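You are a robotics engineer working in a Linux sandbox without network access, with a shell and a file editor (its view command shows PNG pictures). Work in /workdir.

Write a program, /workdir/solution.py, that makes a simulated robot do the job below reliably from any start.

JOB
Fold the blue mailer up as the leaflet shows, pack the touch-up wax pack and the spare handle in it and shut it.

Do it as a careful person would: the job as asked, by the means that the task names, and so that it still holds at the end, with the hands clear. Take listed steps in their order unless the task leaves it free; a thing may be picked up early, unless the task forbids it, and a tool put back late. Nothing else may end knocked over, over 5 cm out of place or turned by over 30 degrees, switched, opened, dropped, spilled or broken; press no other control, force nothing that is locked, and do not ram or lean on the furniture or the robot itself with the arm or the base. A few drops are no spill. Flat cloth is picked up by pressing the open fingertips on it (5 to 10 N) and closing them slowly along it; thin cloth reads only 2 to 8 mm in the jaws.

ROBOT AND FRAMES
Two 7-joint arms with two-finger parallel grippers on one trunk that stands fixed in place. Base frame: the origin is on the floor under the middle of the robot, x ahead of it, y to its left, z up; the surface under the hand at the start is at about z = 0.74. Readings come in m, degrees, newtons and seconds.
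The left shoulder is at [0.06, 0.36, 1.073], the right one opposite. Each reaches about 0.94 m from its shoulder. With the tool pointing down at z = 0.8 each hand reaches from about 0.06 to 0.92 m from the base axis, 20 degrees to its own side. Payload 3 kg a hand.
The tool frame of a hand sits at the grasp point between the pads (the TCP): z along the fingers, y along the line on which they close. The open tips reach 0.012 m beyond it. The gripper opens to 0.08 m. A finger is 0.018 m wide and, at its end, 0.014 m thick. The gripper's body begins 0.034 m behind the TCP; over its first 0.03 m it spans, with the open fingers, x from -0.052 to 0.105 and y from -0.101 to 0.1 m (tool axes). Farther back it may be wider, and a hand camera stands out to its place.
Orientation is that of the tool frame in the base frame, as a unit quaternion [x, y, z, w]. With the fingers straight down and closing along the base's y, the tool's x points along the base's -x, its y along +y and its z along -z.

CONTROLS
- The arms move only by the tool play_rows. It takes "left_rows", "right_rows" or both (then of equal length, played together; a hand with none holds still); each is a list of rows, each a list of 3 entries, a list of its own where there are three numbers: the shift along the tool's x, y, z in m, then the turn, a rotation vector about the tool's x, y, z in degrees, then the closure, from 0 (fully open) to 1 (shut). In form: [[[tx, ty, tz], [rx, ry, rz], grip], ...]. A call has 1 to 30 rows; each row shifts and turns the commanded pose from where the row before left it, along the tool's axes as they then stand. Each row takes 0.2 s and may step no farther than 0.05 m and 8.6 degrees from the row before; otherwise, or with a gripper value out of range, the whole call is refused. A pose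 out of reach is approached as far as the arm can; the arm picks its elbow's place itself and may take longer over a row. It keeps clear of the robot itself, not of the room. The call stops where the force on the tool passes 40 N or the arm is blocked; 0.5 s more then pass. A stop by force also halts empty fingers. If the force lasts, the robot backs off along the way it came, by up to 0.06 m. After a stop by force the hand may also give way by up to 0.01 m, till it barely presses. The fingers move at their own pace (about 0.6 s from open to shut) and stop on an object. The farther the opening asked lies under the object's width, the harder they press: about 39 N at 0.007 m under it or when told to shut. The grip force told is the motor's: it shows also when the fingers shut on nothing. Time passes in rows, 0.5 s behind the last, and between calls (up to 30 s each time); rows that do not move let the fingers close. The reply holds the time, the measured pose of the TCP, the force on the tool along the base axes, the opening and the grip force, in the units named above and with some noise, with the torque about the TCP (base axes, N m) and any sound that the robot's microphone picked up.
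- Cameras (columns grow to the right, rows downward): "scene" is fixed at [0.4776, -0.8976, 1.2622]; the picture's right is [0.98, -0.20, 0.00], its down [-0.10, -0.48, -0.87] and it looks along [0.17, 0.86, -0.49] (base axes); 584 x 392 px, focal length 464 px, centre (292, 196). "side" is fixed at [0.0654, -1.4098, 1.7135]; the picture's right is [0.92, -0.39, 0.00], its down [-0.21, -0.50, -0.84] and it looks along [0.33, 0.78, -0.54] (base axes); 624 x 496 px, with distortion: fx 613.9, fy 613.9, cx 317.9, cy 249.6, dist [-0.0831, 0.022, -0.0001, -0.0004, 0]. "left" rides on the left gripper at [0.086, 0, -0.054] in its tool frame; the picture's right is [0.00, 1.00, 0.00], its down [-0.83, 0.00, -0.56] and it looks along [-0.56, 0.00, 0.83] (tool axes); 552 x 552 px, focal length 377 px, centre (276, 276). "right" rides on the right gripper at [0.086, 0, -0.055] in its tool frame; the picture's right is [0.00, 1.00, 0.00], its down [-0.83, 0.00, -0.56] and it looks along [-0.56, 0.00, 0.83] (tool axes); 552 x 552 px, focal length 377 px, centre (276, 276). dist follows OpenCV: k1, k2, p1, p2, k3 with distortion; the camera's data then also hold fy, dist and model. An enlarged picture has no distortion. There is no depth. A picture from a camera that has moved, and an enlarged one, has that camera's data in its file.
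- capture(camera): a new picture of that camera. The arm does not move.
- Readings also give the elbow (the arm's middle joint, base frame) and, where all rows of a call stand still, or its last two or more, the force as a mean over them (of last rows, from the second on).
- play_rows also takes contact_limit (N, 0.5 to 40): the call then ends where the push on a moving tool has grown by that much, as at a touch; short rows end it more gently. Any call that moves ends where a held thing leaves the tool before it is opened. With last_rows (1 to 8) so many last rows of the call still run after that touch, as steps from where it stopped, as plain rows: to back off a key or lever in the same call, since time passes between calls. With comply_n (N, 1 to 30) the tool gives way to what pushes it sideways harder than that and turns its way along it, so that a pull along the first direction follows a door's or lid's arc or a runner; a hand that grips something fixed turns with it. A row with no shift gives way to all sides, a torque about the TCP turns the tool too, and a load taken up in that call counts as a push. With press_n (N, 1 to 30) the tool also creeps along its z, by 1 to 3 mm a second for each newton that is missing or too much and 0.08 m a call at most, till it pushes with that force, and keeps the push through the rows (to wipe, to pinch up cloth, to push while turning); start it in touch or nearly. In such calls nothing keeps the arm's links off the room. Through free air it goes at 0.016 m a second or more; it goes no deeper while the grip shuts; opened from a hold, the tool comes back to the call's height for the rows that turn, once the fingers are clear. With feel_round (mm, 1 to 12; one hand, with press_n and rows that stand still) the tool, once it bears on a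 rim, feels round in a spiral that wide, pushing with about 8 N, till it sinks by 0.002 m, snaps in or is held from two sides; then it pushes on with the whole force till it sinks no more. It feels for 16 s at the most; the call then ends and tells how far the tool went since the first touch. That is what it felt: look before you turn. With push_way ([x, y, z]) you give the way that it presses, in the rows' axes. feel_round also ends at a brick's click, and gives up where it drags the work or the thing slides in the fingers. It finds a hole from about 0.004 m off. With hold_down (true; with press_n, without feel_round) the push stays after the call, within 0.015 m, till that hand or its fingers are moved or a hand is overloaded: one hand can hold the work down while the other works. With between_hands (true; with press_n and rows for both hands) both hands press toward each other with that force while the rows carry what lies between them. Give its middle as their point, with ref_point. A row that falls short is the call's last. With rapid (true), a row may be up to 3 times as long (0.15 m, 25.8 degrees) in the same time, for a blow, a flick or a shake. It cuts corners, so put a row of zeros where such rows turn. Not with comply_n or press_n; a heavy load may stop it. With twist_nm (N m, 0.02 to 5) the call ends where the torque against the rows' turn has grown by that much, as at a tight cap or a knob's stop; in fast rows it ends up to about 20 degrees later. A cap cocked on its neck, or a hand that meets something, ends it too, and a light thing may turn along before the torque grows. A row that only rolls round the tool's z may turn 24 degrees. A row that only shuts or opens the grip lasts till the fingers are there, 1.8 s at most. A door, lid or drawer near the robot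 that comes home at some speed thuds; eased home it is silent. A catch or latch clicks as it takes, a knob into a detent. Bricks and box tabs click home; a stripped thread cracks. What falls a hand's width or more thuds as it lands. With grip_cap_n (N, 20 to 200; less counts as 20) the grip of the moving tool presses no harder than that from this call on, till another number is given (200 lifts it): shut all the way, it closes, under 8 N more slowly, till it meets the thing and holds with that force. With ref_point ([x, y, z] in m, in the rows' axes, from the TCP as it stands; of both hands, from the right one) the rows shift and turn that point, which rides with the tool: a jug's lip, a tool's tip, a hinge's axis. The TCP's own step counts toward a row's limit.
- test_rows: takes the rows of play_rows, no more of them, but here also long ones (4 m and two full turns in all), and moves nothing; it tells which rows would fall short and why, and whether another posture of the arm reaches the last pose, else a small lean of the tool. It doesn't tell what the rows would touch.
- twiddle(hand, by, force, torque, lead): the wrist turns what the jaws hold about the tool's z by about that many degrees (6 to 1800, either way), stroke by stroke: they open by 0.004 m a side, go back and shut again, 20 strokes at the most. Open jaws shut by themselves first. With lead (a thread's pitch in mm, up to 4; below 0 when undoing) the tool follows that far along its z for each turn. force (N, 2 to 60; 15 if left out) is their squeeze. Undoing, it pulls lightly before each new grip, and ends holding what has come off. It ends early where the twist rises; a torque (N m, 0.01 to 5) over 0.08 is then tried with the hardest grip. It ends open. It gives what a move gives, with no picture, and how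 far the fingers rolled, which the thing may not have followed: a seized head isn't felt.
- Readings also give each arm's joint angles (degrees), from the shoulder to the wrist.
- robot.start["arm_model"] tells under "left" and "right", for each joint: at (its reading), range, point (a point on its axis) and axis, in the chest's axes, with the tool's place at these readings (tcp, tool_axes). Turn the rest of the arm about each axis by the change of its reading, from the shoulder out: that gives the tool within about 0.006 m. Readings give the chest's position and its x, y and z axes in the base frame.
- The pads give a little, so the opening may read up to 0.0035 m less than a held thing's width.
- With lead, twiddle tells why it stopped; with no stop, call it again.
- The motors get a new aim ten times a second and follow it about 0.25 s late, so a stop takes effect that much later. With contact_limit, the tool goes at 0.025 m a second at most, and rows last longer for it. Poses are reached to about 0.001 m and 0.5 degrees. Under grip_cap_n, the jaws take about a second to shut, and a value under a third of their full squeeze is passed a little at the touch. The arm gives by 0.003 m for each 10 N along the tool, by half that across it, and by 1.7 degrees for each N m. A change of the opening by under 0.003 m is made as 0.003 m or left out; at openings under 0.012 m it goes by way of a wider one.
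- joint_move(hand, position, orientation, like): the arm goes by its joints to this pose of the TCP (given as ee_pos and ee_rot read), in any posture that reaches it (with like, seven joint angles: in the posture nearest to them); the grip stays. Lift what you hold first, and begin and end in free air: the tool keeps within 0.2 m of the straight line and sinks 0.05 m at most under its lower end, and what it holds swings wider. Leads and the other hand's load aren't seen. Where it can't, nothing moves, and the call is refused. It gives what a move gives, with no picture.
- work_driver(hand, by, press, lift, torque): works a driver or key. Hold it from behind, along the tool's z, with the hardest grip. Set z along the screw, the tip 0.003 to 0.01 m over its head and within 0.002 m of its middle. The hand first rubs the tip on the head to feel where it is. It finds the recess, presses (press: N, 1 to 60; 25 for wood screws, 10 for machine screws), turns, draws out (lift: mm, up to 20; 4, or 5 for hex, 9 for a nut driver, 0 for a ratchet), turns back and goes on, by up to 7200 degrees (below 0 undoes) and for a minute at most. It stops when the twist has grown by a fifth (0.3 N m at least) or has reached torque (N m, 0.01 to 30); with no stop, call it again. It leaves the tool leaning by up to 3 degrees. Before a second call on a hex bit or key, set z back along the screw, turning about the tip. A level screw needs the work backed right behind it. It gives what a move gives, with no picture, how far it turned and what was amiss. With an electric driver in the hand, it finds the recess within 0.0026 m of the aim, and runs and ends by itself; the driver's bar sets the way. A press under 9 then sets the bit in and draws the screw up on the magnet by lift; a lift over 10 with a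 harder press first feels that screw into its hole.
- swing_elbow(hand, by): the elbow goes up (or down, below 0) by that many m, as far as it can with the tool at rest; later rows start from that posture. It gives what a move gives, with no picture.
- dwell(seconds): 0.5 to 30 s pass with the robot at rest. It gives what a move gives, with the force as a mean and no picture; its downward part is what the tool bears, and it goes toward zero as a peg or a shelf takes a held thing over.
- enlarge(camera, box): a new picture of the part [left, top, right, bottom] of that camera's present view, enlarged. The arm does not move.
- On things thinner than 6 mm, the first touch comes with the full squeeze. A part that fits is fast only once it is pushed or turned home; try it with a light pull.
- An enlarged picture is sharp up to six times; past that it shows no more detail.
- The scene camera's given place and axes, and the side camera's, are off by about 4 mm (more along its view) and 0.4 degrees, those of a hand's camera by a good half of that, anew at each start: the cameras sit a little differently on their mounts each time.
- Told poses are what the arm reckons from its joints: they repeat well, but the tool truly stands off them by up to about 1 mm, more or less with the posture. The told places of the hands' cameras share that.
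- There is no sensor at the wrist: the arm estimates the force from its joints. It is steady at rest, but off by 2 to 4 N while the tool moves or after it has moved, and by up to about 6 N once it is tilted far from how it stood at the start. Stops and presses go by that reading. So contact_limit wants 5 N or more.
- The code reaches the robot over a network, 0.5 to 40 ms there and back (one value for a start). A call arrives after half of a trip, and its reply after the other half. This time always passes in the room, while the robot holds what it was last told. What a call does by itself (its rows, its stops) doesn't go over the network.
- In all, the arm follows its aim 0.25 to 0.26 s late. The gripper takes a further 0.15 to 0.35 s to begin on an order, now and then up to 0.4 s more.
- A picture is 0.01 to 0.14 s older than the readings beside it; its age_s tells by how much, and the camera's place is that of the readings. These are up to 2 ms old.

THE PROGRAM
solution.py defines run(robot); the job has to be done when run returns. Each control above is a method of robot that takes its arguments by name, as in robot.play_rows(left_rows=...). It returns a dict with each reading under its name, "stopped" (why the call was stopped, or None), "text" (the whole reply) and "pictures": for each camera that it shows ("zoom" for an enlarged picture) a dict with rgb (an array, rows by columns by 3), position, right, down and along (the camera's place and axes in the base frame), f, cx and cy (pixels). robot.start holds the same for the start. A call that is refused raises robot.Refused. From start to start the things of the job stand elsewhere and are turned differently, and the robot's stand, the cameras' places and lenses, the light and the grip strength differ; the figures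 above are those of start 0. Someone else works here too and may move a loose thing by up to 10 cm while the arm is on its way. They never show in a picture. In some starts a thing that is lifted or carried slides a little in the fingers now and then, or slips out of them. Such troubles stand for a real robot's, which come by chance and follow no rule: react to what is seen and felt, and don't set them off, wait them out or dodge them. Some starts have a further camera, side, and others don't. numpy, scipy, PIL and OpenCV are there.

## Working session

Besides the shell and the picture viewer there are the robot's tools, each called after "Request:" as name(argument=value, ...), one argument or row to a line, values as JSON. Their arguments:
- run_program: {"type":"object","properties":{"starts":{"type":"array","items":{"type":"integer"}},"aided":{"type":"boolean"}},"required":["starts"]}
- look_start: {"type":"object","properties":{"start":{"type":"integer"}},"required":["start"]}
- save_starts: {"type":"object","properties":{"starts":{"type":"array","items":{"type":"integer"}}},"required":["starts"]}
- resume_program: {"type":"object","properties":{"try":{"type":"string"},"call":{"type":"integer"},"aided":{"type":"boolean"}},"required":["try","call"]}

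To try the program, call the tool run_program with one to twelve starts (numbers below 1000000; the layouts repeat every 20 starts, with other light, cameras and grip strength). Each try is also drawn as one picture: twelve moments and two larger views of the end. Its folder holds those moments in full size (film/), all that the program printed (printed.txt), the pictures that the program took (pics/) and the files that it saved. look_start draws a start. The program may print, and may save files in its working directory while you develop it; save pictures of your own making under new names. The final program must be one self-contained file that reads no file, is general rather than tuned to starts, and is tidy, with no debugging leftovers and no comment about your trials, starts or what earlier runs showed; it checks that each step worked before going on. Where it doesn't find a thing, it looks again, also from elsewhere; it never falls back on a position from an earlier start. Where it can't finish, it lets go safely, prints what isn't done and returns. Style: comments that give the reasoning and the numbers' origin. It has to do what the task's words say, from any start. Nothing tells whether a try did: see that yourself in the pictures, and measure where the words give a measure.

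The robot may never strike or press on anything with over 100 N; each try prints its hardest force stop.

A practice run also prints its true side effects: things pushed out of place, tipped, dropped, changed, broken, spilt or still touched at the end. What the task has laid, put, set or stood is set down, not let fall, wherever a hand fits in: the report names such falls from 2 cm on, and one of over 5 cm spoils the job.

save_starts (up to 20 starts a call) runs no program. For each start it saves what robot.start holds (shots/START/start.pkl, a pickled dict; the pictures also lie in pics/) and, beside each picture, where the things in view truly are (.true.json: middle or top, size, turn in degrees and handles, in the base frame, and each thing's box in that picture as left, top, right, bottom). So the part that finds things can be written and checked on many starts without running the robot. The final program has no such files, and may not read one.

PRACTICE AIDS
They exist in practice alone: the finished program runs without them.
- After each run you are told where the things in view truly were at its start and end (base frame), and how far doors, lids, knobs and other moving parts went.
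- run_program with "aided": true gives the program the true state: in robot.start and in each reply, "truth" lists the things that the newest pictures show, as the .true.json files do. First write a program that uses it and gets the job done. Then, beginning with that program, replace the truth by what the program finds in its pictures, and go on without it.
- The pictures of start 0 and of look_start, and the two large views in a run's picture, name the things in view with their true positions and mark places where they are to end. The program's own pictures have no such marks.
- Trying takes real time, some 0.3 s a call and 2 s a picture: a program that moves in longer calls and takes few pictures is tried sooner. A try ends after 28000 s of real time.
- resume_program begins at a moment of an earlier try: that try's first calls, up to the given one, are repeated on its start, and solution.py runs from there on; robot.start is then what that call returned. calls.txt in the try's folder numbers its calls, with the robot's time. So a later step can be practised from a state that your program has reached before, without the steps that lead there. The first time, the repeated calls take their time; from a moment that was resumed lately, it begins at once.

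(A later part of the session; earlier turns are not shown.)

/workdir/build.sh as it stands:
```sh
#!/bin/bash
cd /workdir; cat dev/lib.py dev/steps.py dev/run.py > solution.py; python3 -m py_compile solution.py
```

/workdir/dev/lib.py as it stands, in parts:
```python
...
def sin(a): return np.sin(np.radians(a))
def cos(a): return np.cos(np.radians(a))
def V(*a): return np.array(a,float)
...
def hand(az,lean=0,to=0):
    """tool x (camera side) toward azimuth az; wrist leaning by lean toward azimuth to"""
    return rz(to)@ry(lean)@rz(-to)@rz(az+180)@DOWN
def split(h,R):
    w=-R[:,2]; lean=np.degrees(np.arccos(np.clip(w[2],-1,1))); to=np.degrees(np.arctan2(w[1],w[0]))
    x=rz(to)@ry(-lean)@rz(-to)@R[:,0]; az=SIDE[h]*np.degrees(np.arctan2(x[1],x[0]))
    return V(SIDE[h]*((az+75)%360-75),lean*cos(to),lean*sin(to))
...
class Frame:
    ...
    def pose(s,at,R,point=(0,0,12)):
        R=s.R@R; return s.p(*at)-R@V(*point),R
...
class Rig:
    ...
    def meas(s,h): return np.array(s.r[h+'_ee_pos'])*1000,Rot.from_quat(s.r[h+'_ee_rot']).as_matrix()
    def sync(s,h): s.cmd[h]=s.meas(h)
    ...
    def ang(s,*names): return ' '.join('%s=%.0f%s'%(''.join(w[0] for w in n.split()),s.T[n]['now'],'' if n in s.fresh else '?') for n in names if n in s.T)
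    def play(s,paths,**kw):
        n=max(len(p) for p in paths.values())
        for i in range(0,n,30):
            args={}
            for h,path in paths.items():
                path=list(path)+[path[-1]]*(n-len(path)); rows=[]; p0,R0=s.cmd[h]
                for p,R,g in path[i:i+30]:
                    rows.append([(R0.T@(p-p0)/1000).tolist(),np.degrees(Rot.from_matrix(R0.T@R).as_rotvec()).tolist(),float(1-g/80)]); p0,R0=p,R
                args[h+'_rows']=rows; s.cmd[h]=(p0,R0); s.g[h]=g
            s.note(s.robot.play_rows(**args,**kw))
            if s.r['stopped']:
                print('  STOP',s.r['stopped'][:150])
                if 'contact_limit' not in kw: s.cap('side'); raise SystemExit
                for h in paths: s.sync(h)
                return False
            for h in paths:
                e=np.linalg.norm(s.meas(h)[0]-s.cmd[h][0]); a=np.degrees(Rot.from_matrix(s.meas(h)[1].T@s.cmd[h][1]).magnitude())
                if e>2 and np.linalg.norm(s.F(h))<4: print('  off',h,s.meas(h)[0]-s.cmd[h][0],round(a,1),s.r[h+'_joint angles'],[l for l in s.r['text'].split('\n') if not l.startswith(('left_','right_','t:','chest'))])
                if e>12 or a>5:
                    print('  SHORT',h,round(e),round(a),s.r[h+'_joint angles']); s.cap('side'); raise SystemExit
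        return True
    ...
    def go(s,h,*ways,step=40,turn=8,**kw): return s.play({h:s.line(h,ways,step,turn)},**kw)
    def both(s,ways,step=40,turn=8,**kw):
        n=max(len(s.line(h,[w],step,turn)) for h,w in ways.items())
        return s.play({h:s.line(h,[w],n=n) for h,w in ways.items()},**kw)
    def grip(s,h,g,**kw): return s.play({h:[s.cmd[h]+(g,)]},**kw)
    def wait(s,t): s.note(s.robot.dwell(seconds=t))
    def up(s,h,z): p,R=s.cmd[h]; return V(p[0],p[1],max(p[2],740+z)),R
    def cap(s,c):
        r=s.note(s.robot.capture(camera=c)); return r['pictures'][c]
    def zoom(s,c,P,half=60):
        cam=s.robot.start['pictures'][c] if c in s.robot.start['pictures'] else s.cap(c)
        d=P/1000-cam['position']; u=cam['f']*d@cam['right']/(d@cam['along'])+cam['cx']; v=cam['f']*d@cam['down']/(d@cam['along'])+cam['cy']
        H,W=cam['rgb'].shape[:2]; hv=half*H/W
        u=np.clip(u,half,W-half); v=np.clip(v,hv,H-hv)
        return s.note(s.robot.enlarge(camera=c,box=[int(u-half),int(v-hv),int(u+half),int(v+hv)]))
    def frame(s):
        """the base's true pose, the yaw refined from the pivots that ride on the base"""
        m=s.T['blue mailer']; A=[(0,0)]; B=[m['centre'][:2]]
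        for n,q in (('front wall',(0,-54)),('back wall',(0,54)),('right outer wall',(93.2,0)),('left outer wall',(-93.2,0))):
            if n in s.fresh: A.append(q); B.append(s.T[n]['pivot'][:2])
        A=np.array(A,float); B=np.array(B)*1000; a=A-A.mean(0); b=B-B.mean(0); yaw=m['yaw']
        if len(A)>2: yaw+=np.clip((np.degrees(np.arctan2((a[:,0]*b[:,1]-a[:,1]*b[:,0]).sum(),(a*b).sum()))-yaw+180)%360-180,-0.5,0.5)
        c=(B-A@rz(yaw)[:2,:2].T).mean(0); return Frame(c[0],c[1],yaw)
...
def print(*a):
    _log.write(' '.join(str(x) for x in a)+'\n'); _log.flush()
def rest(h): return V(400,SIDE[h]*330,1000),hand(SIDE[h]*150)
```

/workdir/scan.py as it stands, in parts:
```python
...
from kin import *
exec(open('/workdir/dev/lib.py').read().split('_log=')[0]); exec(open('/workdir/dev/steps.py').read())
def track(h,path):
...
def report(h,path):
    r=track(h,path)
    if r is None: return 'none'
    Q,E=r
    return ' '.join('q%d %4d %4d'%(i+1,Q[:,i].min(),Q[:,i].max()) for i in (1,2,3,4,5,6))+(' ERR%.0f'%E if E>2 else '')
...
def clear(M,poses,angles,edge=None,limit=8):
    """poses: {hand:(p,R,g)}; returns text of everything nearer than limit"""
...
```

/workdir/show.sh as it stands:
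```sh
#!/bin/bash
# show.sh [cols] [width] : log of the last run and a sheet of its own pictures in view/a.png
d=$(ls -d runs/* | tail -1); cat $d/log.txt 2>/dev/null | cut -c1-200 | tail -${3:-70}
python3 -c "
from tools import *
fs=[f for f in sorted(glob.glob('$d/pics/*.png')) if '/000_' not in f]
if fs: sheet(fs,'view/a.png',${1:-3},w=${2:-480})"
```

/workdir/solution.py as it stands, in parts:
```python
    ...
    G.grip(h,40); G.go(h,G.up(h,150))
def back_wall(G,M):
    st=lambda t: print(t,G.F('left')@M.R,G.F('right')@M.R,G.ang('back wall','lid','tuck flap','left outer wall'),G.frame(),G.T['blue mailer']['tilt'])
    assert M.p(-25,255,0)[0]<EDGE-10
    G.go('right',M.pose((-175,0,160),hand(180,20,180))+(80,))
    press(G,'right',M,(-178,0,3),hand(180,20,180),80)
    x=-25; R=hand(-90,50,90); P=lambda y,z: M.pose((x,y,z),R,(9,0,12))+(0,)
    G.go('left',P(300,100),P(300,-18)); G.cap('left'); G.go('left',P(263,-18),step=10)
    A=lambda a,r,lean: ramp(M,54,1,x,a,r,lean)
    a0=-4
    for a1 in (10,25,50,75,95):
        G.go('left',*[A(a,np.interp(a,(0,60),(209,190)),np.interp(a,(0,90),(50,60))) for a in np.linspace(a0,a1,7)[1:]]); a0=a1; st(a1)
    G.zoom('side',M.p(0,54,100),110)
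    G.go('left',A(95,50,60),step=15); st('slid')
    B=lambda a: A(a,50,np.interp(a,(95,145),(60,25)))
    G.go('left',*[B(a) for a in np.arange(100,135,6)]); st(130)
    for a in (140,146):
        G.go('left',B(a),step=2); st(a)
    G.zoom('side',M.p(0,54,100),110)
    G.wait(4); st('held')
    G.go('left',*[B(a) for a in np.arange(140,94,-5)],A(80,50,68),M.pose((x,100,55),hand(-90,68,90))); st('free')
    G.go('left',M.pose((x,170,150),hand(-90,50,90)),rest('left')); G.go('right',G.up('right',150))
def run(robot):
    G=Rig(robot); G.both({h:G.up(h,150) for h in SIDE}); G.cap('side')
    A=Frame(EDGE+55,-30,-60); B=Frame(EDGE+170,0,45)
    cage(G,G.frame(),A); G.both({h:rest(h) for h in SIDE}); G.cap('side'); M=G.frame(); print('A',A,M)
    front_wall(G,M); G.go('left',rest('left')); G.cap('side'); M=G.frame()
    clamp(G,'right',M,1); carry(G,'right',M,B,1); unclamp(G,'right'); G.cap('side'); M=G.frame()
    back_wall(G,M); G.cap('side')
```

```bash
cd /workdir && python3 - <<'EOF'
s=open('dev/lib.py').read()
s=s.replace("""                if e>2 and np.linalg.norm(s.F(h))<4: print('  off',h,s.meas(h)[0]-s.cmd[h][0],round(a,1),s.r[h+'_joint angles'],[l for l in s.r['text'].split('\\n') if not l.startswith(('left_','right_','t:','chest'))])
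""","""                if 'out of reach' in s.r['text']: print('  REACH',[l[:160] for l in s.r['text'].split('\\n') if 'out of reach' in l])
""")
s=s.replace("""    def grip(s,h,g,**kw)""","""    def free(s,h,*ways):
        \"\"\"a move that ends in free air: there the reading is the robot's own aim, so a drift can be taken out\"\"\"
        s.go(h,*ways); s.true(h)
    def true(s,h):
        want=s.cmd[h]; p,R=s.meas(h)
        if np.linalg.norm(p-want[0])>1.3 or np.degrees(Rot.from_matrix(R.T@want[1]).magnitude())>0.9:
            print('  drift',h,p-want[0]); s.sync(h); s.go(h,want)
    def q(s,h): return np.round(s.r[h+'_joint angles']).astype(int).tolist()
    def grip(s,h,g,**kw)""")
s=s.replace("def rest(h): return V(400,SIDE[h]*330,1000),hand(SIDE[h]*150)","def rest(h): return V(480,SIDE[h]*380,1000),hand(SIDE[h]*150)")
open('dev/lib.py','w').write(s)
EOF
cat > dev/steps.py <<'EOF'
EDGE=490
def wrap(a): return (a+180)%360-180
def between(M,T,f): return Frame(*(M.c+(T.c-M.c)*f)[:2],M.yaw+wrap(T.yaw-M.yaw)*f)
def reach(h,p): return np.hypot(p[0]-60,p[1]-360*SIDE[h])
CORNERS=[((-s*139.4,-55.3),back) for s in (1,-1) for back in ((s*139.4,55.3),(s*77.3,219.5))]
def spot(corner,az,c):
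    hx,hy=(9,14) if az%180==0 else (14,9)
    return corner[0]+np.sign(corner[0])*(hx+c),corner[1]+np.sign(corner[1])*(hy+c)
def cage_plan(M,T):
    for f in (1,.75,.5,.35,.2):
        best=None
        for pair in CORNERS:
            for l,r in (pair,pair[::-1]):
                worst=0
                for k in (0,.5,1):
                    F=between(M,T,f*k); pl,pr=F.p(*l,0),F.p(*r,0); d=pl-pr
                    worst=max(worst,abs(np.degrees(np.arctan2(d[0],d[1])))/52,(reach('left',pl)-600)/160,(reach('right',pr)-600)/160)
                if worst<1 and (best is None or worst<best[0]): best=(worst,{'left':l,'right':r},between(M,T,f))
        if best: return best[1:]
def cage(G,M,T):
    """slide the flat blank from M toward T between two fingertips in opposite inside corners"""
    corner,T=cage_plan(M,T); mid=between(M,T,.5).yaw
    az={h:min((0,90,180,270),key=lambda a:abs(wrap(mid+a-SIDE[h]*120))) for h in SIDE}
    def at(F,c,z): return {h:F.pose(spot(corner[h],az[h],c)+(z,),hand(az[h]))+(0,) for h in SIDE}
    G.both(at(M,8,120)); G.both(at(M,8,25)); [G.true(h) for h in SIDE]; G.both(at(M,8,0.8),step=8); G.both(at(M,0.8,0.8),step=3)
    n=int(np.ceil(max(abs(wrap(T.yaw-M.yaw))/3,np.linalg.norm(T.c-M.c)/10)))
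    G.play({h:[at(between(M,T,k/n),0.8,0.8)[h] for k in range(1,n+1)] for h in SIDE})
    print('caged',T,G.frame(),G.F('left'),G.F('right'))
    G.both(at(T,6,0.8),step=3); G.both(at(T,6,100))
def press(G,h,M,at,R,g,force=14,high=100):
    drop=9*np.sqrt(1-min(1,R[2,2]**2))
    P=lambda z: M.pose((at[0],at[1],at[2]+drop+z),R)+(g,)
    G.free(h,P(high),P(12)); G.go(h,P(2),step=5); f0=G.F(h)[2]
    for d in np.arange(4,10.1,1.5):
        G.go(h,P(-d),step=3)
        if G.F(h)[2]-f0>force-2: break
    print('press',d,G.F(h),f0,G.q(h))
def ramp(M,hinge,out,x,a,r,lean):
    """pose with the fingertips on the outer face of a flap at angle a, r from its hinge (out=+-1: flap lies toward +-y)"""
    R=hand(-90*out,lean,90*out); n=V(0,-out*sin(a),cos(a))
    at=V(x,hinge+out*r*cos(a),1.5+r*sin(a))-1.5*n
    return M.pose(at,R,(9*np.clip(8*n@R[:,0],-1,1),0,12))
def front_wall(G,M):
    st=lambda t: print(t,G.F('right')@M.R,G.F('left')@M.R,G.ang('front wall','left front ear'),G.frame(),G.q('right'))
    assert M.p(-78+26,-107,0)[0]<EDGE-5
    press(G,'left',M,(40,25,3),hand(-90,40,90),80)
    R=hand(90,42,-90); P=lambda y,z: M.pose((-78,y,z),R,(9,0,12))+(0,)
    G.free('right',P(-135,100),P(-135,10)); G.go('right',P(-135,-12),P(-107,-12),step=8); st('under')
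    A=lambda a: ramp(M,-54,-1,np.interp(a,(25,70),(-78,-20)),a,np.interp(a,(0,60),(53,48)),42)
    G.go('right',*[A(a) for a in np.arange(-8,30,6)]); st('28')
    G.go('right',*[A(a) for a in np.arange(34,137,6)]); st('136')
    G.wait(3); st('held')
    G.go('right',*[A(a) for a in np.arange(130,60,-8)]); st('free')
    G.both({'right':G.up('right',120),'left':G.up('left',120)})
def back_lift(G,M):
    st=lambda t: print(t,G.F('left')@M.R,G.F('right')@M.R,G.ang('back wall','lid','tuck flap','right outer wall'),G.frame(),G.T['blue mailer']['tilt'],G.q('left'))
    assert M.p(-58+26,263,0)[0]<EDGE-5
    G.go('left',rest('left'))
    press(G,'right',M,(35,-12,3),hand(-90,8,-90),80)
    R=hand(-90,45,90); P=lambda y,z: M.pose((-58,y,z),R,(9,0,12))+(0,)
    G.free('left',P(295,100),P(295,10)); G.go('left',P(295,-14),P(263,-14),step=8); st('under')
    A=lambda a: ramp(M,54,1,np.interp(a,(10,40),(-58,0)),a,np.interp(a,(0,60),(209,190)),np.interp(a,(0,90),(45,60)))
    a0=-4
    for a1 in (10,25,50,70,85):
        G.go('left',*[A(a) for a in np.linspace(a0,a1,7)[1:]]); a0=a1; st(a1)
    G.cap('side')
def back_over(G,M):
    st=lambda t: print(t,G.F('left')@M.R,G.F('right')@M.R,G.ang('back wall','lid','tuck flap','right outer wall','left back ear'),G.frame(),G.T['blue mailer']['tilt'],G.q('left'))
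    G.go('left',ramp(M,54,1,0,85,50,60),step=15); st('slid')
def clamp_pose(M,sx,z=48): return M.pose((sx*60,-54,z),hand(90-90*sx,20,90-90*sx),(0,0,0))
def clamp(G,h,M,sx):
    G.free(h,clamp_pose(M,sx,150)+(50,),clamp_pose(M,sx,85)); G.go(h,clamp_pose(M,sx),step=8); G.grip(h,0)
    print('clamp',G.r[h+'_width'],G.F(h),G.frame(),G.ang('front wall'))
def carry(G,h,M,T,sx):
    n=int(np.ceil(max(abs(wrap(T.yaw-M.yaw))/5,np.linalg.norm(T.c-M.c)/15)))
    G.play({h:[clamp_pose(between(M,T,k/n),sx)+(0,) for k in range(1,n+1)]})
    print('carried',T,G.frame(),G.T['blue mailer']['tilt'],G.F(h))
def unclamp(G,h):
    G.grip(h,40); G.go(h,G.up(h,150))
EOF
cat > dev/run.py <<'EOF'
def run(robot):
    G=Rig(robot); G.both({h:G.up(h,200) for h in SIDE})
    A=Frame(EDGE+35,-60,3)
    for i in range(3):
        M=G.frame()
        if np.linalg.norm(M.c-A.c)<5 and abs(wrap(M.yaw-A.yaw))<2: break
        cage(G,M,A); G.cap('side')
    G.both({h:rest(h) for h in SIDE}); G.cap('side'); M=G.frame(); print('A',A,M)
    front_wall(G,M); G.cap('side'); M=G.frame()
    back_lift(G,M); back_over(G,M); G.cap('side')
EOF
sed -i 's#dev/lib.py dev/steps.py#dev/lib.py dev/model.py dev/steps.py#' build.sh; ./build.sh
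python3 - <<'EOF'
from scan import *
E=490; M=Frame(E+35,-60,3)
hold=M.pose((40,25,8.8),hand(-90,40,90))
for a in (-8,30,60,90,120,136):
    print(a,clear(M,{'left':hold+(80,),'right':ramp(M,-54,-1,np.interp(a,(25,70),(-78,-20)),a,50,42)+(0,)},{'front':a},E,limit=-0.5))
hold=M.pose((35,-12,4.5),hand(-90,8,-90)); print(report('right',[hold]))
for a in (-4,10,50,85):
    p=ramp(M,54,1,np.interp(a,(10,40),(-58,0)),a,np.interp(a,(0,60),(209,190)),np.interp(a,(0,90),(45,60)))
    print(a,clear(M,{'right':hold+(80,),'left':p+(0,)},{'front':75,'back':a},E,limit=12),report('left',[p]))
EOF
```

```text
-8 r.f+/front -1; r.f-/front -1; r.f-/front ear- -1; L.cam-R.cam 115
30 r.f+/front -1; r.f-/front -1; L.cam-R.cam 106
60 L.cam-R.cam 68
90 L.cam-R.cam 44
120 L.cam-R.cam 35
136 L.cam-R.cam 34
q2   36   36 q3    2    2 q4  120  120 q5   16   16 q6   20   20 q7  -78  -78
-4 r.f+/base 0; r.f+/TABLE 3; r.f-/base 0; r.f-/outer+ 3; r.f-/TABLE 3; l.f+/tuck -1; l.f-/tuck -1; l.body/TABLE -1; L.cam-R.box 224 q2   31   31 q3    4    4 q4  140  140 q5   92   92 q6   41   41 q7   12   12
10 r.f+/base 0; r.f+/TABLE 3; r.f-/base 0; r.f-/outer+ 3; r.f-/TABLE 3; l.f+/tuck -1; l.f-/tuck -1; L.cam-R.box 230 q2   22   22 q3    2    2 q4  144  144 q5   88   88 q6   44   44 q7   18   18
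50 r.f+/base 0; r.f+/TABLE 3; r.f-/base 0; r.f-/outer+ 3; r.f-/TABLE 3; l.f+/tuck 0; l.f-/tuck 0; L.f--R.box 159 q2   12   12 q3    2    2 q4  138  138 q5   84   84 q6   49   49 q7   37   37
85 r.f+/base 0; r.f+/TABLE 3; r.f-/base 0; r.f-/outer+ 3; r.f-/TABLE 3; l.f+/tuck 0; l.f-/tuck 0; L.f--R.link 67 q2   13   13 q3    4    4 q4  132  132 q5   93   93 q6   47   47 q7   41   41
```

```bash
cd /workdir && python3 - <<'EOF'
s=open('dev/steps.py').read()
s=s.replace("R=hand(90,42,-90)","R=hand(90,38,-90)").replace("P(-135,-12),P(-107,-12)","P(-135,-9),P(-108,-9)").replace("np.interp(a,(0,60),(53,48)),42)","np.interp(a,(0,60),(53,48)),np.interp(a,(0,20),(38,42)))")
s=s.replace("R=hand(-90,45,90)","R=hand(-90,38,90)").replace("P(295,-14),P(263,-14)","P(295,-9),P(266,-9)").replace("np.interp(a,(0,60),(209,190)),np.interp(a,(0,90),(45,60)))","np.interp(a,(0,60),(210,190)),np.interp(a,(0,8,90),(38,45,60)))").replace("a0=-4","a0=-2.4")
open('dev/steps.py','w').write(s)
EOF
./build.sh
```

```text
(no output)
```

Request:
run_program(
  starts=[19],
  aided=true,
)

```text
start 19: the program ran to its end; ended at 37 s after 20 calls; force stops 1, the hardest at 40 N; side effects: spares box is still touched; spares box front is still touched; picture: runs/024_start19/film.png
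truly, at the start (base frame, m): blue mailer middle [0.681, -0.153, 0.741], turned 5.0 degrees; touch-up wax pack middle [0.759, -0.361, 0.749], turned -13.0 degrees; blue mailer inside top [0.681, -0.149, 0.743], turned 5.0 degrees; spare handle middle [0.811, 0.333, 0.749], turned 105.0 degrees; blue mailer tuck flap middle [0.658, 0.093, 0.741], turned to -0.0 degrees (shut 90.0, open 0.0); blue mailer lid middle [0.665, 0.014, 0.741], turned to -0.0 degrees (shut 90.0, open 0.0); blue mailer left front ear middle [0.576, -0.246, 0.741], turned to -0.0 degrees (shut 90.0, open 0.0); blue mailer right lid wing middle [0.769, 0.024, 0.741], turned to 0.0 degrees (shut 90.0, open 0.0); blue mailer left lid wing middle [0.561, 0.004, 0.741], turned to 0.0 degrees (shut 90.0, open 0.0); blue mailer left wall top middle [0.524, -0.168, 0.741], turned to -0.0 degrees (shut 90.0, open 0.0); blue mailer left inner wall middle [0.491, -0.171, 0.741], turned to -0.0 degrees (shut 90.0, open 0.0); blue mailer front wall middle [0.689, -0.237, 0.741], turned to 0.0 degrees (shut 90.0, open 0.0); blue mailer left outer wall middle [0.558, -0.164, 0.741], turned to -0.0 degrees (shut 90.0, open 0.0); blue mailer back wall middle [0.673, -0.068, 0.741], turned to -0.0 degrees (shut 90.0, open 0.0); blue mailer right back ear middle [0.786, -0.059, 0.741], turned to 0.0 degrees (shut 90.0, open 0.0); blue mailer left back ear middle [0.56, -0.081, 0.741], turned to 0.0 degrees (shut 90.0, open 0.0)
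truly, at the end (base frame, m): blue mailer middle [0.529, -0.026, 0.742], turned 0.0 degrees; touch-up wax pack middle [0.759, -0.361, 0.749], turned -13.0 degrees; blue mailer inside top [0.529, -0.022, 0.743], turned 0.0 degrees; spare handle middle [0.811, 0.333, 0.749], turned 105.0 degrees; blue mailer front wall middle [0.529, -0.096, 0.767], turned to 58.1 degrees (shut 90.0, open 0.0); blue mailer right outer wall middle [0.653, -0.026, 0.742], turned to 0.2 degrees (shut 90.0, open 0.0); blue mailer back wall middle [0.529, 0.059, 0.741], turned to 0.0 degrees (shut 90.0, open 0.0); blue mailer right front ear middle [0.643, -0.096, 0.766], turned to -0.1 degrees (shut 90.0, open 0.0); blue mailer left front ear middle [0.415, -0.095, 0.766], turned to 0.0 degrees (shut 90.0, open 0.0); blue mailer right back ear middle [0.643, 0.057, 0.742], turned to 0.2 degrees (shut 90.0, open 0.0); blue mailer right wall top middle [0.687, -0.026, 0.742], turned to 0.0 degrees (shut 90.0, open 0.0); blue mailer right inner wall middle [0.72, -0.026, 0.742], turned to 0.0 degrees (shut 90.0, open 0.0); blue mailer left outer wall middle [0.405, -0.026, 0.741], turned to -0.3 degrees (shut 90.0, open 0.0); blue mailer lid middle [0.529, 0.141, 0.742], turned to 0.0 degrees (shut 90.0, open 0.0); blue mailer left back ear middle [0.415, 0.057, 0.742], turned to 0.0 degrees (shut 90.0, open 0.0); blue mailer right lid wing middle [0.634, 0.142, 0.742], turned to 0.1 degrees (shut 90.0, open 0.0)
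truly, parts that move: blue mailer tuck flap turns from 90 (shut) to 0 (open) degrees: -0 at the start, -0 to -0 on the way, 0 at the end; blue mailer lid turns from 90 (shut) to 0 (open) degrees: -0 at the start, -0 to -0 on the way, 0 at the end; blue mailer left front ear turns from 90 (shut) to 0 (open) degrees: -0 at the start, -0 to -0 on the way, 0 at the end; blue mailer right lid wing turns from 90 (shut) to 0 (open) degrees: 0 at the start, 0 to 0.1 on the way, 0.1 at the end; blue mailer left lid wing turns from 90 (shut) to 0 (open) degrees: 0 at the start, 0 to 0 on the way, 0 at the end; blue mailer left wall top turns from 90 (shut) to 0 (open) degrees: -0 at the start, -0 to 0.1 on the way, 0.1 at the end; blue mailer left inner wall turns from 90 (shut) to 0 (open) degrees: -0 at the start, -0 to -0 on the way, 0 at the end; blue mailer front wall turns from 90 (shut) to 0 (open) degrees: 0 at the start, 0 to 58.1 on the way, 58.1 at the end
```

```bash
cd /workdir && ./show.sh 3 560
```

```text
caged (525.0 -60.0 3.0) (528.3 -59.1 3.5) [ 0.6  0.1 -1.1] [ 1.9 -1.  -0.3]
A (525.0 -60.0 3.0) (528.0 -59.4 3.4)
press 5.5 [-0.7  0.2 14. ] -0.3 [5, 48, 33, 111, 64, 12, 56]
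under [ 1.1 -1.3 -0.6] [-0.5  0.1 13.9] fw=1 lfe=0 (528.0 -59.8 3.3) [13, 29, 3, 139, 86, 36, 20]
28 [-1.2 -5.1 -4. ] [-3.   2.8 20.3] fw=15 lfe=0 (528.0 -58.8 3.1) [12, 25, 3, 140, 84, 40, 22]
  STOP stopped in row 13 (left hand): the force on the tool passed its limit at 40 N (the readings are from after the stop); the commanded pose is now the me
```

```bash
cd /workdir && tail -9 runs/024_start19/calls.txt | tr '\n' ';'; ls runs/024_start19/film; cat dev/exp3.py
```

```text
12 21.8 s play_rows;13 22.8 s play_rows;14 23.7 s play_rows;15 24.4 s play_rows;16 29.6 s play_rows;17 31.5 s play_rows;18 33.5 s play_rows;19 36.5 s play_rows;20 36.5 s capture;00_0s.png
01_6s.png
02_6s.png
03_12s.png
04_12s.png
05_22s.png
06_22s.png
07_30s.png
08_30s.png
09_37s.png
10_37s.png
11_37s.png
def run(robot):
    G=Rig(robot); m=G.T['blue mailer']; M=Frame(m['centre'],m['yaw'])
    R=M.R@hand(-90)
    def both(M,ys,step,g=1.0):
        R=M.R@hand(-90)
        G.play({h:G.line(h,[(tip(M.p(x,y,z),R),R,g) for y,z in ys],step) for h,x in(('left',-180),('right',180))})
    both(M,[(70,150)],0.04); both(M,[(70,10)],0.04); both(M,[(70,0.8),(62,0.8)],0.005)
    M=Frame(V(0.505,-0.11),-90); both(M,[(59,0.8)],0.006); print('pushed',G.F('left'),G.T['blue mailer'])
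    both(M,[(70,10),(70,100)],0.03)
    G.go('right',(V(0.45,-0.4,0.95),DOWN))
    m=G.T['blue mailer']; M=Frame(m['centre'],m['yaw'])
    RL=M.R@hand(-90,35,90)
    G.go('left',(tip(M.p(-45,-8,50),RL),RL),(tip(M.p(-45,-8,14),RL),RL))
    G.go('left',(tip(M.p(-45,-8,8.2-7),RL),RL),step=0.005); print('hold',G.F('left'))
    RR=M.R@hand(90,50,-90)
    def P(y,z): # upper corner of the right fingertips
        return M.p(50,y,z)-RR@V(0.009,0,0.012)
    G.jump('right',P(-160,120),RR)
    G.go('right',(P(-140,-30),RR,1.0),(P(-102,-30),RR))
    G.cap('right')
    def st(a): print(a,M.inv(G.meas('right')[0]),G.F('right')@M.R,G.F('left')@M.R,G.ang('front wall','back wall','right front ear'),G.T['blue mailer']['centre'],G.T['blue mailer']['tilt'])
    for z in (-14,-6,0):
        G.go('right',(P(-102,z),RR)); st(z)
    def A(a,r=48):
        a=np.radians(a); return P(-54-r*np.cos(a)-1.5*np.sin(a),1.5+r*np.sin(a)-1.5*np.cos(a))
    a0=5
    for a in (20,45,90,110,130):
        G.go('right',*[(A(b),RR) for b in np.arange(a0+5,a-4,5)]); st(a-5)
        G.go('right',(A(a),RR),step=0.004); st(a)
        back=max(a-70,-5)
        G.go('right',*[(A(b),RR) for b in np.linspace(a,back,6)]); st('  released')
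        G.note(robot.dwell(seconds=6)); st('  6s')
        a0=back
    G.cap('right'); G.cap('side')
```

View /workdir/runs/024_start19/film.png

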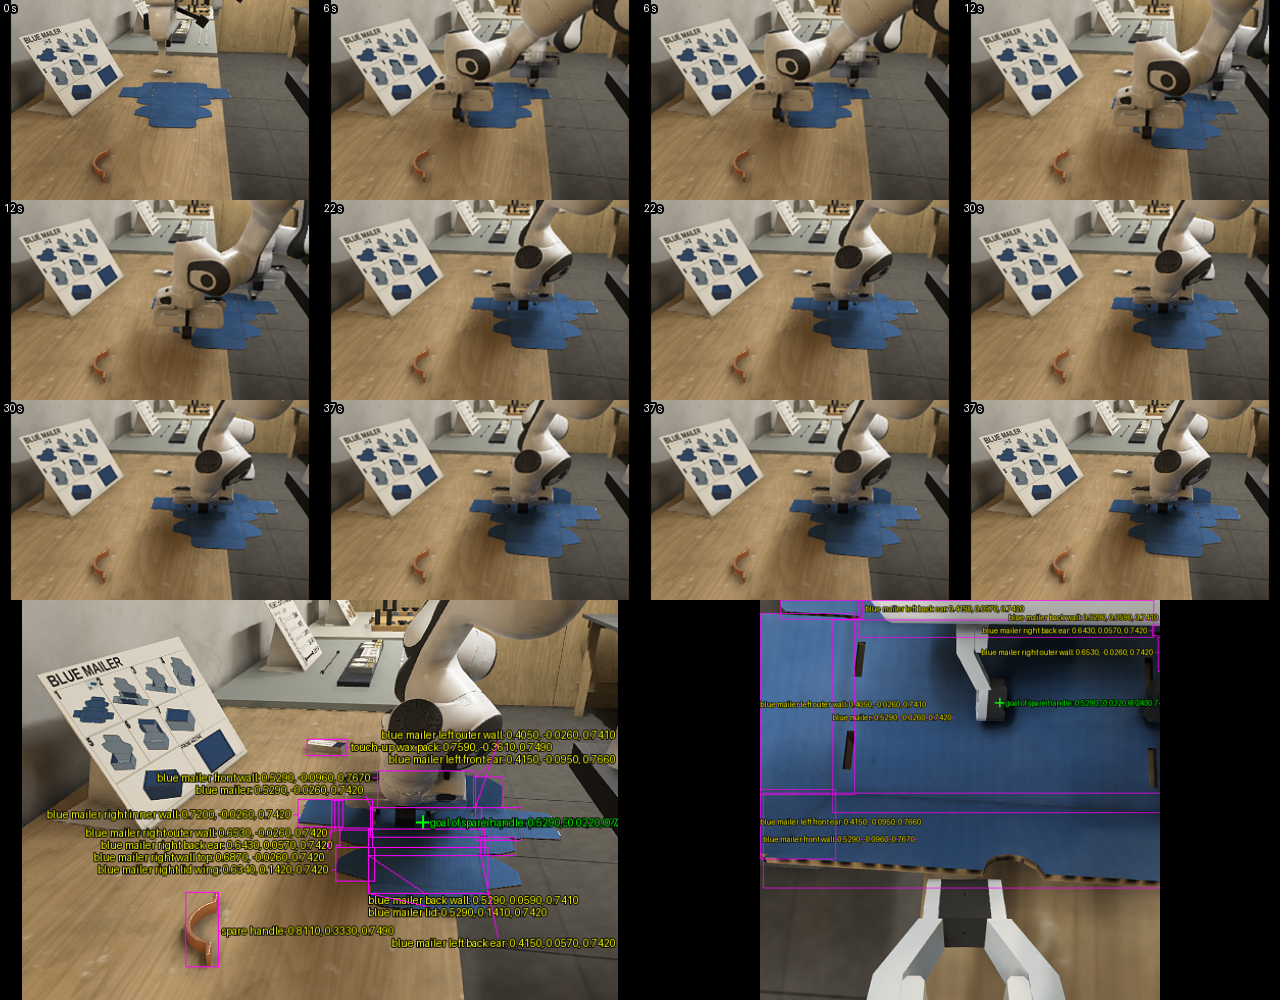

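```bash
cd /workdir && python3 - <<'EOF'
s=open('dev/steps.py').read()
s=s.replace("press(G,'left',M,(40,25,3),hand(-90,40,90),80)","press(G,'left',M,(40,-12,3),hand(-90,40,90),80,force=16)")
s=s.replace("np.interp(a,(0,20),(38,42)))","np.interp(a,(0,25,110),(38,50,58)))").replace("(-78,-20)","(-78,-25)")
s=s.replace("G.ang('front wall','left front ear'),G.frame(),","G.ang('front wall','left front ear'),G.frame(),G.T['blue mailer']['tilt'],")
open('dev/steps.py','w').write(s)
from scan import *
E=490; M=Frame(E+35,-60,3)
hold=M.pose((40,-12,8.8),hand(-90,40,90)); path=[]
for a in (-8,10,30,60,90,120,136):
    p=ramp(M,-54,-1,np.interp(a,(25,70),(-78,-25)),a,50,np.interp(a,(0,25,110),(38,50,58)))+(0,); path.append(p)
    print(a,clear(M,{'left':hold+(80,),'right':p},{'front':a},E,limit=10))
print(report('right',path))
EOF
cat > dev/run.py <<'EOF'
def run(robot):
    G=Rig(robot); G.cap('side'); M=G.frame()
    front_wall(G,M); G.cap('side'); M=G.frame()
    back_lift(G,M); back_over(G,M); G.cap('side')
EOF
./build.sh; head -12 runs/024_start19/calls.txt | tr '\n' ';'
```

```text
-8 l.f+/base 0; l.f+/TABLE 3; l.f-/base 0; l.f-/outer+ 0; l.f-/TABLE 3; r.f+/front -1; r.f-/front -1; r.f-/front ear- -1; L.body-R.cam 87
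10 l.f+/base 0; l.f+/TABLE 3; l.f-/base 0; l.f-/outer+ 0; l.f-/TABLE 3; r.f+/front -1; r.f-/front -1; r.f-/front ear- -1; L.cam-R.cam 97
30 l.f+/base 0; l.f+/TABLE 3; l.f-/base 0; l.f-/outer+ 0; l.f-/TABLE 3; r.f+/front -1; r.f-/front -1; r.f-/front ear- 2; L.f+-R.f+ 91
60 l.f+/base 0; l.f+/TABLE 3; l.f-/base 0; l.f-/outer+ 0; l.f-/TABLE 3; r.f+/front 0; r.f-/front 0; L.cam-R.cam 61
90 l.f+/base 0; l.f+/TABLE 3; l.f-/base 0; l.f-/outer+ 0; l.f-/TABLE 3; r.f+/front -0; r.f-/front -0; L.cam-R.cam 44
120 l.f+/base 0; l.f+/TABLE 3; l.f-/base 0; l.f-/outer+ 0; l.f-/TABLE 3; r.f+/front -0; r.f-/front -0; L.f+-R.f+ 27
136 l.f+/base 0; l.f+/TABLE 3; l.f-/base 0; l.f-/outer+ 0; l.f-/TABLE 3; r.f+/front -0; r.f-/front -0; L.body-R.f+ 14
q2   27   30 q3    4    7 q4  130  140 q5   84   90 q6   34   52 q7   17   23
1 0.8 s play_rows;2 3.7 s play_rows;3 5.0 s play_rows;4 6.3 s play_rows;5 7.7 s play_rows;6 12.0 s play_rows;7 13.2 s play_rows;8 14.3 s play_rows;9 14.3 s capture;10 16.5 s play_rows;11 16.5 s capture;12 21.8 s play_rows;
```

Request:
resume_program(
  try="024_start19",
  call=10,
  aided=true,
)

```text
start 19: the program ran to its end; ended at 80 s after 31 calls; force stops 0; side effects: spares box is still touched; spares box back is still touched; picture: runs/025_start19/film.png
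truly, at the start (base frame, m): blue mailer middle [0.681, -0.153, 0.741], turned 5.0 degrees; touch-up wax pack middle [0.759, -0.361, 0.749], turned -13.0 degrees; blue mailer inside top [0.681, -0.149, 0.743], turned 5.0 degrees; spare handle middle [0.811, 0.333, 0.749], turned 105.0 degrees; blue mailer tuck flap middle [0.658, 0.093, 0.741], turned to -0.0 degrees (shut 90.0, open 0.0); blue mailer lid middle [0.665, 0.014, 0.741], turned to -0.0 degrees (shut 90.0, open 0.0); blue mailer left front ear middle [0.576, -0.246, 0.741], turned to -0.0 degrees (shut 90.0, open 0.0); blue mailer right lid wing middle [0.769, 0.024, 0.741], turned to 0.0 degrees (shut 90.0, open 0.0); blue mailer left lid wing middle [0.561, 0.004, 0.741], turned to 0.0 degrees (shut 90.0, open 0.0); blue mailer left wall top middle [0.524, -0.168, 0.741], turned to -0.0 degrees (shut 90.0, open 0.0); blue mailer left inner wall middle [0.491, -0.171, 0.741], turned to -0.0 degrees (shut 90.0, open 0.0); blue mailer front wall middle [0.689, -0.237, 0.741], turned to 0.0 degrees (shut 90.0, open 0.0); blue mailer left outer wall middle [0.558, -0.164, 0.741], turned to -0.0 degrees (shut 90.0, open 0.0); blue mailer back wall middle [0.673, -0.068, 0.741], turned to -0.0 degrees (shut 90.0, open 0.0); blue mailer right back ear middle [0.786, -0.059, 0.741], turned to 0.0 degrees (shut 90.0, open 0.0); blue mailer left back ear middle [0.56, -0.081, 0.741], turned to 0.0 degrees (shut 90.0, open 0.0)
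truly, at the end (base frame, m): blue mailer middle [0.532, -0.059, 0.741], turned 1.0 degrees; touch-up wax pack middle [0.759, -0.361, 0.749], turned -13.0 degrees; spare handle middle [0.811, 0.333, 0.749], turned 105.0 degrees; blue mailer back wall middle [0.531, -0.001, 0.772], turned to 82.8 degrees (shut 90.0, open 0.0); blue mailer front wall middle [0.534, -0.121, 0.771], turned to 75.8 degrees (shut 90.0, open 0.0); blue mailer lid middle [0.531, 0.004, 0.854], turned to 5.2 degrees (shut 90.0, open 0.0); blue mailer right outer wall middle [0.656, -0.056, 0.742], turned to 0.0 degrees (shut 90.0, open 0.0); blue mailer right front ear middle [0.648, -0.118, 0.77], turned to -0.2 degrees (shut 90.0, open 0.0); blue mailer right back ear middle [0.645, 0.001, 0.77], turned to 0.1 degrees (shut 90.0, open 0.0); blue mailer left back ear middle [0.417, -0.005, 0.77], turned to 0.0 degrees (shut 90.0, open 0.0); blue mailer left lid wing middle [0.426, 0.002, 0.855], turned to 0.0 degrees (shut 90.0, open 0.0); blue mailer right wall top middle [0.69, -0.055, 0.742], turned to 0.0 degrees (shut 90.0, open 0.0); blue mailer right lid wing middle [0.635, 0.007, 0.855], turned to 0.1 degrees (shut 90.0, open 0.0); blue mailer tuck flap middle [0.531, 0.008, 0.934], turned to -1.2 degrees (shut 90.0, open 0.0); blue mailer left outer wall middle [0.408, -0.062, 0.741], turned to -0.3 degrees (shut 90.0, open 0.0); blue mailer right inner wall middle [0.723, -0.054, 0.742], turned to 0.0 degrees (shut 90.0, open 0.0)
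truly, parts that move: blue mailer tuck flap turns from 90 (shut) to 0 (open) degrees: -0 at the start, -1.2 to 4.5 on the way, -1.2 at the end; blue mailer lid turns from 90 (shut) to 0 (open) degrees: -0 at the start, -0 to 18.1 on the way, 5.2 at the end; blue mailer left front ear turns from 90 (shut) to 0 (open) degrees: -0 at the start, -0.2 to -0 on the way, -0.2 at the end; blue mailer right lid wing turns from 90 (shut) to 0 (open) degrees: 0 at the start, 0 to 0.1 on the way, 0.1 at the end; blue mailer left lid wing turns from 90 (shut) to 0 (open) degrees: 0 at the start, 0 to 0 on the way, 0 at the end; blue mailer left wall top turns from 90 (shut) to 0 (open) degrees: -0 at the start, -0 to 0.1 on the way, 0.1 at the end; blue mailer left inner wall turns from 90 (shut) to 0 (open) degrees: -0 at the start, -0 to -0 on the way, 0 at the end; blue mailer front wall turns from 90 (shut) to 0 (open) degrees: 0 at the start, 0 to 134.3 on the way, 75.8 at the end
```

```bash
cd /workdir && ./show.sh 3 560
```

```text
press 7.0 [-3.5  1.7 15.5] -0.9 [8, 51, 34, 108, 59, 10, 62]
  drift right [-0.2 -1.1 -1. ]
under [1.3 0.1 0.7] [-3.6  2.1 17.5] fw=0 lfe=0 (528.0 -59.8 3.3) 0 [13, 30, 3, 139, 86, 35, 20]
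28 [-0.6 -1.3 -3.2] [-3.3  2.2 17.6] fw=30 lfe=0 (528.4 -59.6 3.5) 0 [8, 27, 3, 139, 86, 48, 18]
136 [-0.9 -3.7  1.8] [-1.6  1.1 17.2] fw=134 lfe=-0 (529.0 -59.0 3.1) 0 [12, 31, 7, 130, 90, 52, 24]
held [-0.8 -3.2  1.8] [-1.7  1.2 17.1] fw=134 lfe=-0 (529.0 -59.0 3.1) 0 [12, 31, 7, 130, 90, 52, 24]
free [-0.7  1.6  1.2] [-1.6  0.9 17.2] fw=76 lfe=-0 (529.0 -59.0 3.1) 0 [9, 29, 3, 133, 84, 52, 23]
press 5.5 [-4.8 -2.6 14. ] 1.1 [25, 37, 5, 120, 12, 21, -76]
under [ 0.1  2.6 -0.7] [-2.7 -1.6 15.1] bw=0 l=0 tf=0 row=0 (530.0 -58.6 3.3) 0 [-8, 30, 20, 141, 86, 27, 18]
10 [-0.  -0.1 -1.3] [-1.9 -2.2 14.7] bw=7 l=6 tf=2 row=0 (530.0 -59.2 3.3) 0 [-12, 23, 21, 144, 84, 36, 21]
25 [-0.6  1.4 -1.9] [-1.2 -1.4 14.2] bw=15 l=13 tf=4 row=0 (530.6 -59.0 3.0) 0 [-12, 18, 22, 143, 80, 41, 29]
50 [ 1.   1.2 -2.3] [ 2.3 -1.4 12.1] bw=37 l=18 tf=4 row=0 (532.7 -59.1 1.4) 0 [-9, 14, 25, 138, 80, 45, 39]
70 [ 0.3 -0.1 -1.1] [ 1.1 -1.6 13.6] bw=57 l=18 tf=4 row=0 (532.5 -59.1 1.4) 0 [-6, 13, 28, 135, 85, 44, 42]
85 [ 1.5  0.1 -0.6] [ 0.9 -2.1 13.9] bw=73 l=17 tf=4 row=0 (532.5 -59.1 1.4) 0 [-3, 16, 30, 132, 89, 42, 42]
slid [ 1.   1.6 -0.3] [ 0.5 -1.9 13.8] bw=83 l=5 tf=-1 row=0 lbe=0 (532.4 -59.2 1.5) 0 [0, 39, 27, 123, 97, 38, 22]
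```

```bash
cd /workdir
python3 - <<'EOF'
s=open('dev/steps.py').read()
i=s.index('def back_lift'); j=s.index('def clamp_pose')
s=s[:i]+'''def back_wall(G,M):
    st=lambda t: print(t,G.F('left')@M.R,G.F('right')@M.R,G.ang('back wall','lid','tuck flap','right outer wall','right inner wall','left back ear'),G.frame(),G.T['blue mailer']['tilt'],G.q('left'))
    assert M.p(-58+26,263,0)[0]<EDGE-5
    G.go('left',rest('left'))
    G.go('right',M.pose((200,0,140),hand(0))+(70,))
    press(G,'right',M,(200,0,3),hand(0),66,force=16)
    R=hand(-90,38,90); P=lambda y,z: M.pose((-58,y,z),R,(9,0,12))+(0,)
    G.free('left',P(295,100),P(295,10)); G.go('left',P(295,-9),P(266,-9),step=8); st('under')
    A=lambda a: ramp(M,54,1,np.interp(a,(3,18),(-58,30)),a,np.interp(a,(0,60),(210,190)),np.interp(a,(0,8,90),(38,45,60)))
    a0=-2.4
    for a1 in (3,10,18,50,88):
        G.go('left',*[A(a) for a in np.linspace(a0,a1,7)[1:]]); a0=a1; st(a1)
    B=lambda a: ramp(M,54,1,np.interp(a,(95,125),(30,10)),a,50,np.interp(a,(95,145),(62,35)))
    G.go('left',B(88),step=20); st('slid')
    G.go('left',*[B(a) for a in np.arange(94,135,6)]); st(130)
    for a in (140,146):
        G.go('left',B(a),step=2); st(a)
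    G.zoom('side',M.p(0,54,100),110)
    G.wait(4); st('held')
    G.go('left',*[B(a) for a in np.arange(140,94,-5)],ramp(M,54,1,30,80,50,70),M.pose((30,110,55),hand(-90,70,90))); st('free')
    G.go('left',M.pose((30,170,150),hand(-90,50,90)),rest('left')); G.go('right',G.up('right',150))
def clamp_pose(M,sx,z=48): return M.pose((sx*60,-55,z),hand(90-90*sx,25,90-90*sx),(0,0,0))
def clamp(G,h,M,sx):
    G.free(h,clamp_pose(M,sx,150)+(50,),clamp_pose(M,sx,85)); G.go(h,clamp_pose(M,sx),step=8); G.grip(h,0)
    print('clamp',G.r[h+'_width'],G.F(h),G.frame(),G.ang('front wall'))
def carry(G,h,M,T,sx):
    n=int(np.ceil(max(abs(wrap(T.yaw-M.yaw))/5,np.linalg.norm(T.c-M.c)/15)))
    G.play({h:[clamp_pose(between(M,T,k/n),sx)+(0,) for k in range(1,n+1)]})
    print('carried',T,G.frame(),G.T['blue mailer']['tilt'],G.F(h),G.q(h))
def unclamp(G,h):
    G.grip(h,40); G.go(h,G.up(h,150))
def touch(M,at,n,R,g=0):
    """pose with the fingertips' leading corner on the point at of a face whose outward normal is n"""
    m=np.clip(-6*n@R,-1,1)
    return M.pose(at+1.5*n,R,(9*m[0],(14+g/2)*m[1],12))+(g,)
def ear_pose(M,sx,sy,e,r,z,R,y0):
    d=V(sx*cos(e),-sy*sin(e),0); n=V(sx*sin(e),sy*cos(e),0)
    return touch(M,V(sx*90,sy*y0,z)+r*d,n,R)
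NAME={1:'right',-1:'left'}
def ears(G,M,sx):
    h=NAME[sx]; out=90-90*sx
    st=lambda t: print(t,G.F(h)@M.R,G.F(OTHER[h])@M.R,G.ang(h+' front ear',h+' back ear','front wall','back wall','lid',h+' lid wing'),G.frame(),G.T['blue mailer']['tilt'],G.q(h))
    R=hand(-90,18,out); E=lambda e,z=40: ear_pose(M,sx,-1,e,np.interp(e,(0,90),(22,27)),z,R,55)
    G.free(h,E(-20,160),E(-20,80)); G.go(h,E(-20),step=10)
    G.go(h,*[E(e) for e in range(-10,91,10)]); st('f90')
    G.go(h,*[E(e) for e in range(100,141,10)],E(145)); st('f145'); G.wait(3)
    G.go(h,*[E(e) for e in range(130,49,-20)],E(50,110)); st('f free')
    R=hand(out+180,60,out); E=lambda e: ear_pose(M,sx,1,e,np.interp(e,(0,90),(38,26)),32,R,59)
    G.go(h,M.pose((sx*190,0,110),R),M.pose((sx*190,85,45),R)); G.true(h); G.go(h,E(-16),step=15); st('b0')
    G.go(h,*[E(e) for e in range(-10,91,10)]); st('b90')
    G.go(h,*[E(e) for e in range(100,141,10)],E(145)); st('b145'); G.zoom('side',M.p(sx*90,0,60),70); G.wait(3)
    G.go(h,*[E(e) for e in range(130,49,-20)],M.pose((sx*170,30,70),R)); st('b free'); G.cap(h)
'''
open('dev/steps.py','w').write(s)
EOF
cat > dev/run.py <<'EOF'
def run(robot):
    G=Rig(robot); G.cap('side'); M=G.frame()
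    back_wall(G,M); G.cap('side'); M=G.frame()
    C=Frame(EDGE+50,-30,-65)
    clamp(G,'right',M,1); carry(G,'right',M,C,1); G.cap('side'); M=G.frame()
    ears(G,M,-1); G.cap('side')
EOF
./build.sh; sed -n 18,26p runs/025_start19/calls.txt | tr '\n' ';'
python3 - <<'EOF'
from scan import *
E=490; M=Frame(E+50,-30,-65); sx=-1; out=180
hold=clamp_pose(M,1)+(3,); print(report('right',[hold]))
import re
def show(t,p,ang): print(t,re.sub(r'r\.f./front -?\d+; ','',clear(M,{'right':hold,'left':p},{'front':89,'back':83,'lid':5,**ang},E,limit=6)))
R=hand(-90,18,out); path=[]
for e in (0,45,90,120,145):
    p=ear_pose(M,sx,-1,e,np.interp(e,(0,90),(22,27)),40,R,55); show(e,p,{('front ear',sx):e}); path.append(p)
print(report('left',path)); path=[]
R=hand(out+180,60,out)
for e in (-16,0,20,45,90,120,145):
    p=ear_pose(M,sx,1,e,np.interp(e,(0,90),(38,26)),32,R,59); show(e,p,{('front ear',sx):85,('back ear',sx):max(e,0)}); path.append(p)
print(report('left',path))
EOF
```

```text
18 31.1 s play_rows;19 33.0 s play_rows;20 35.0 s play_rows;21 39.1 s play_rows;22 42.6 s dwell;23 45.0 s play_rows;24 46.1 s play_rows;25 46.1 s capture;26 50.9 s play_rows;q2   27   27 q3    7    7 q4  128  128 q5   43   43 q6   32   32 q7 -129 -129
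0 l.f+/front ear- 0; l.f-/front ear- 0; L.body-R.box 61
45 l.f-/front ear- 0; L.body-R.box 70
90 l.f-/front ear- -0; L.body-R.box 54
120 l.f-/front ear- -0; L.body-R.box 40
145 l.f-/front ear- -0; L.body-R.box 31
q2   25   28 q3   19   26 q4  138  146 q5   22   24 q6   -6   -1 q7   35   39
-16 l.f+/back ear- 5; L.f+-R.body 182
0 l.f+/back ear- -1; l.cam/wing- 1; L.f+-R.body 188
20 l.f+/back ear- 1; l.box/inner- 4; l.cam/wing- 0; L.cam-R.box 189
45 l.f+/back ear- 1; l.box/inner- 4; l.cam/wing- -1; L.cam-R.box 176
90 l.f+/back ear- -0; l.f-/back ear- -0; l.box/inner- 4; L.cam-R.box 148
120 l.f+/front ear- 6; l.f-/back ear- -1; l.box/outer- 5; l.box/top- 4; l.box/inner- 5; L.cam-R.box 132
145 l.f-/back ear- -1; l.box/outer- 4; L.cam-R.box 127
q2   32   34 q3   10   12 q4  128  131 q5  118  131 q6   42   46 q7    8   15
```

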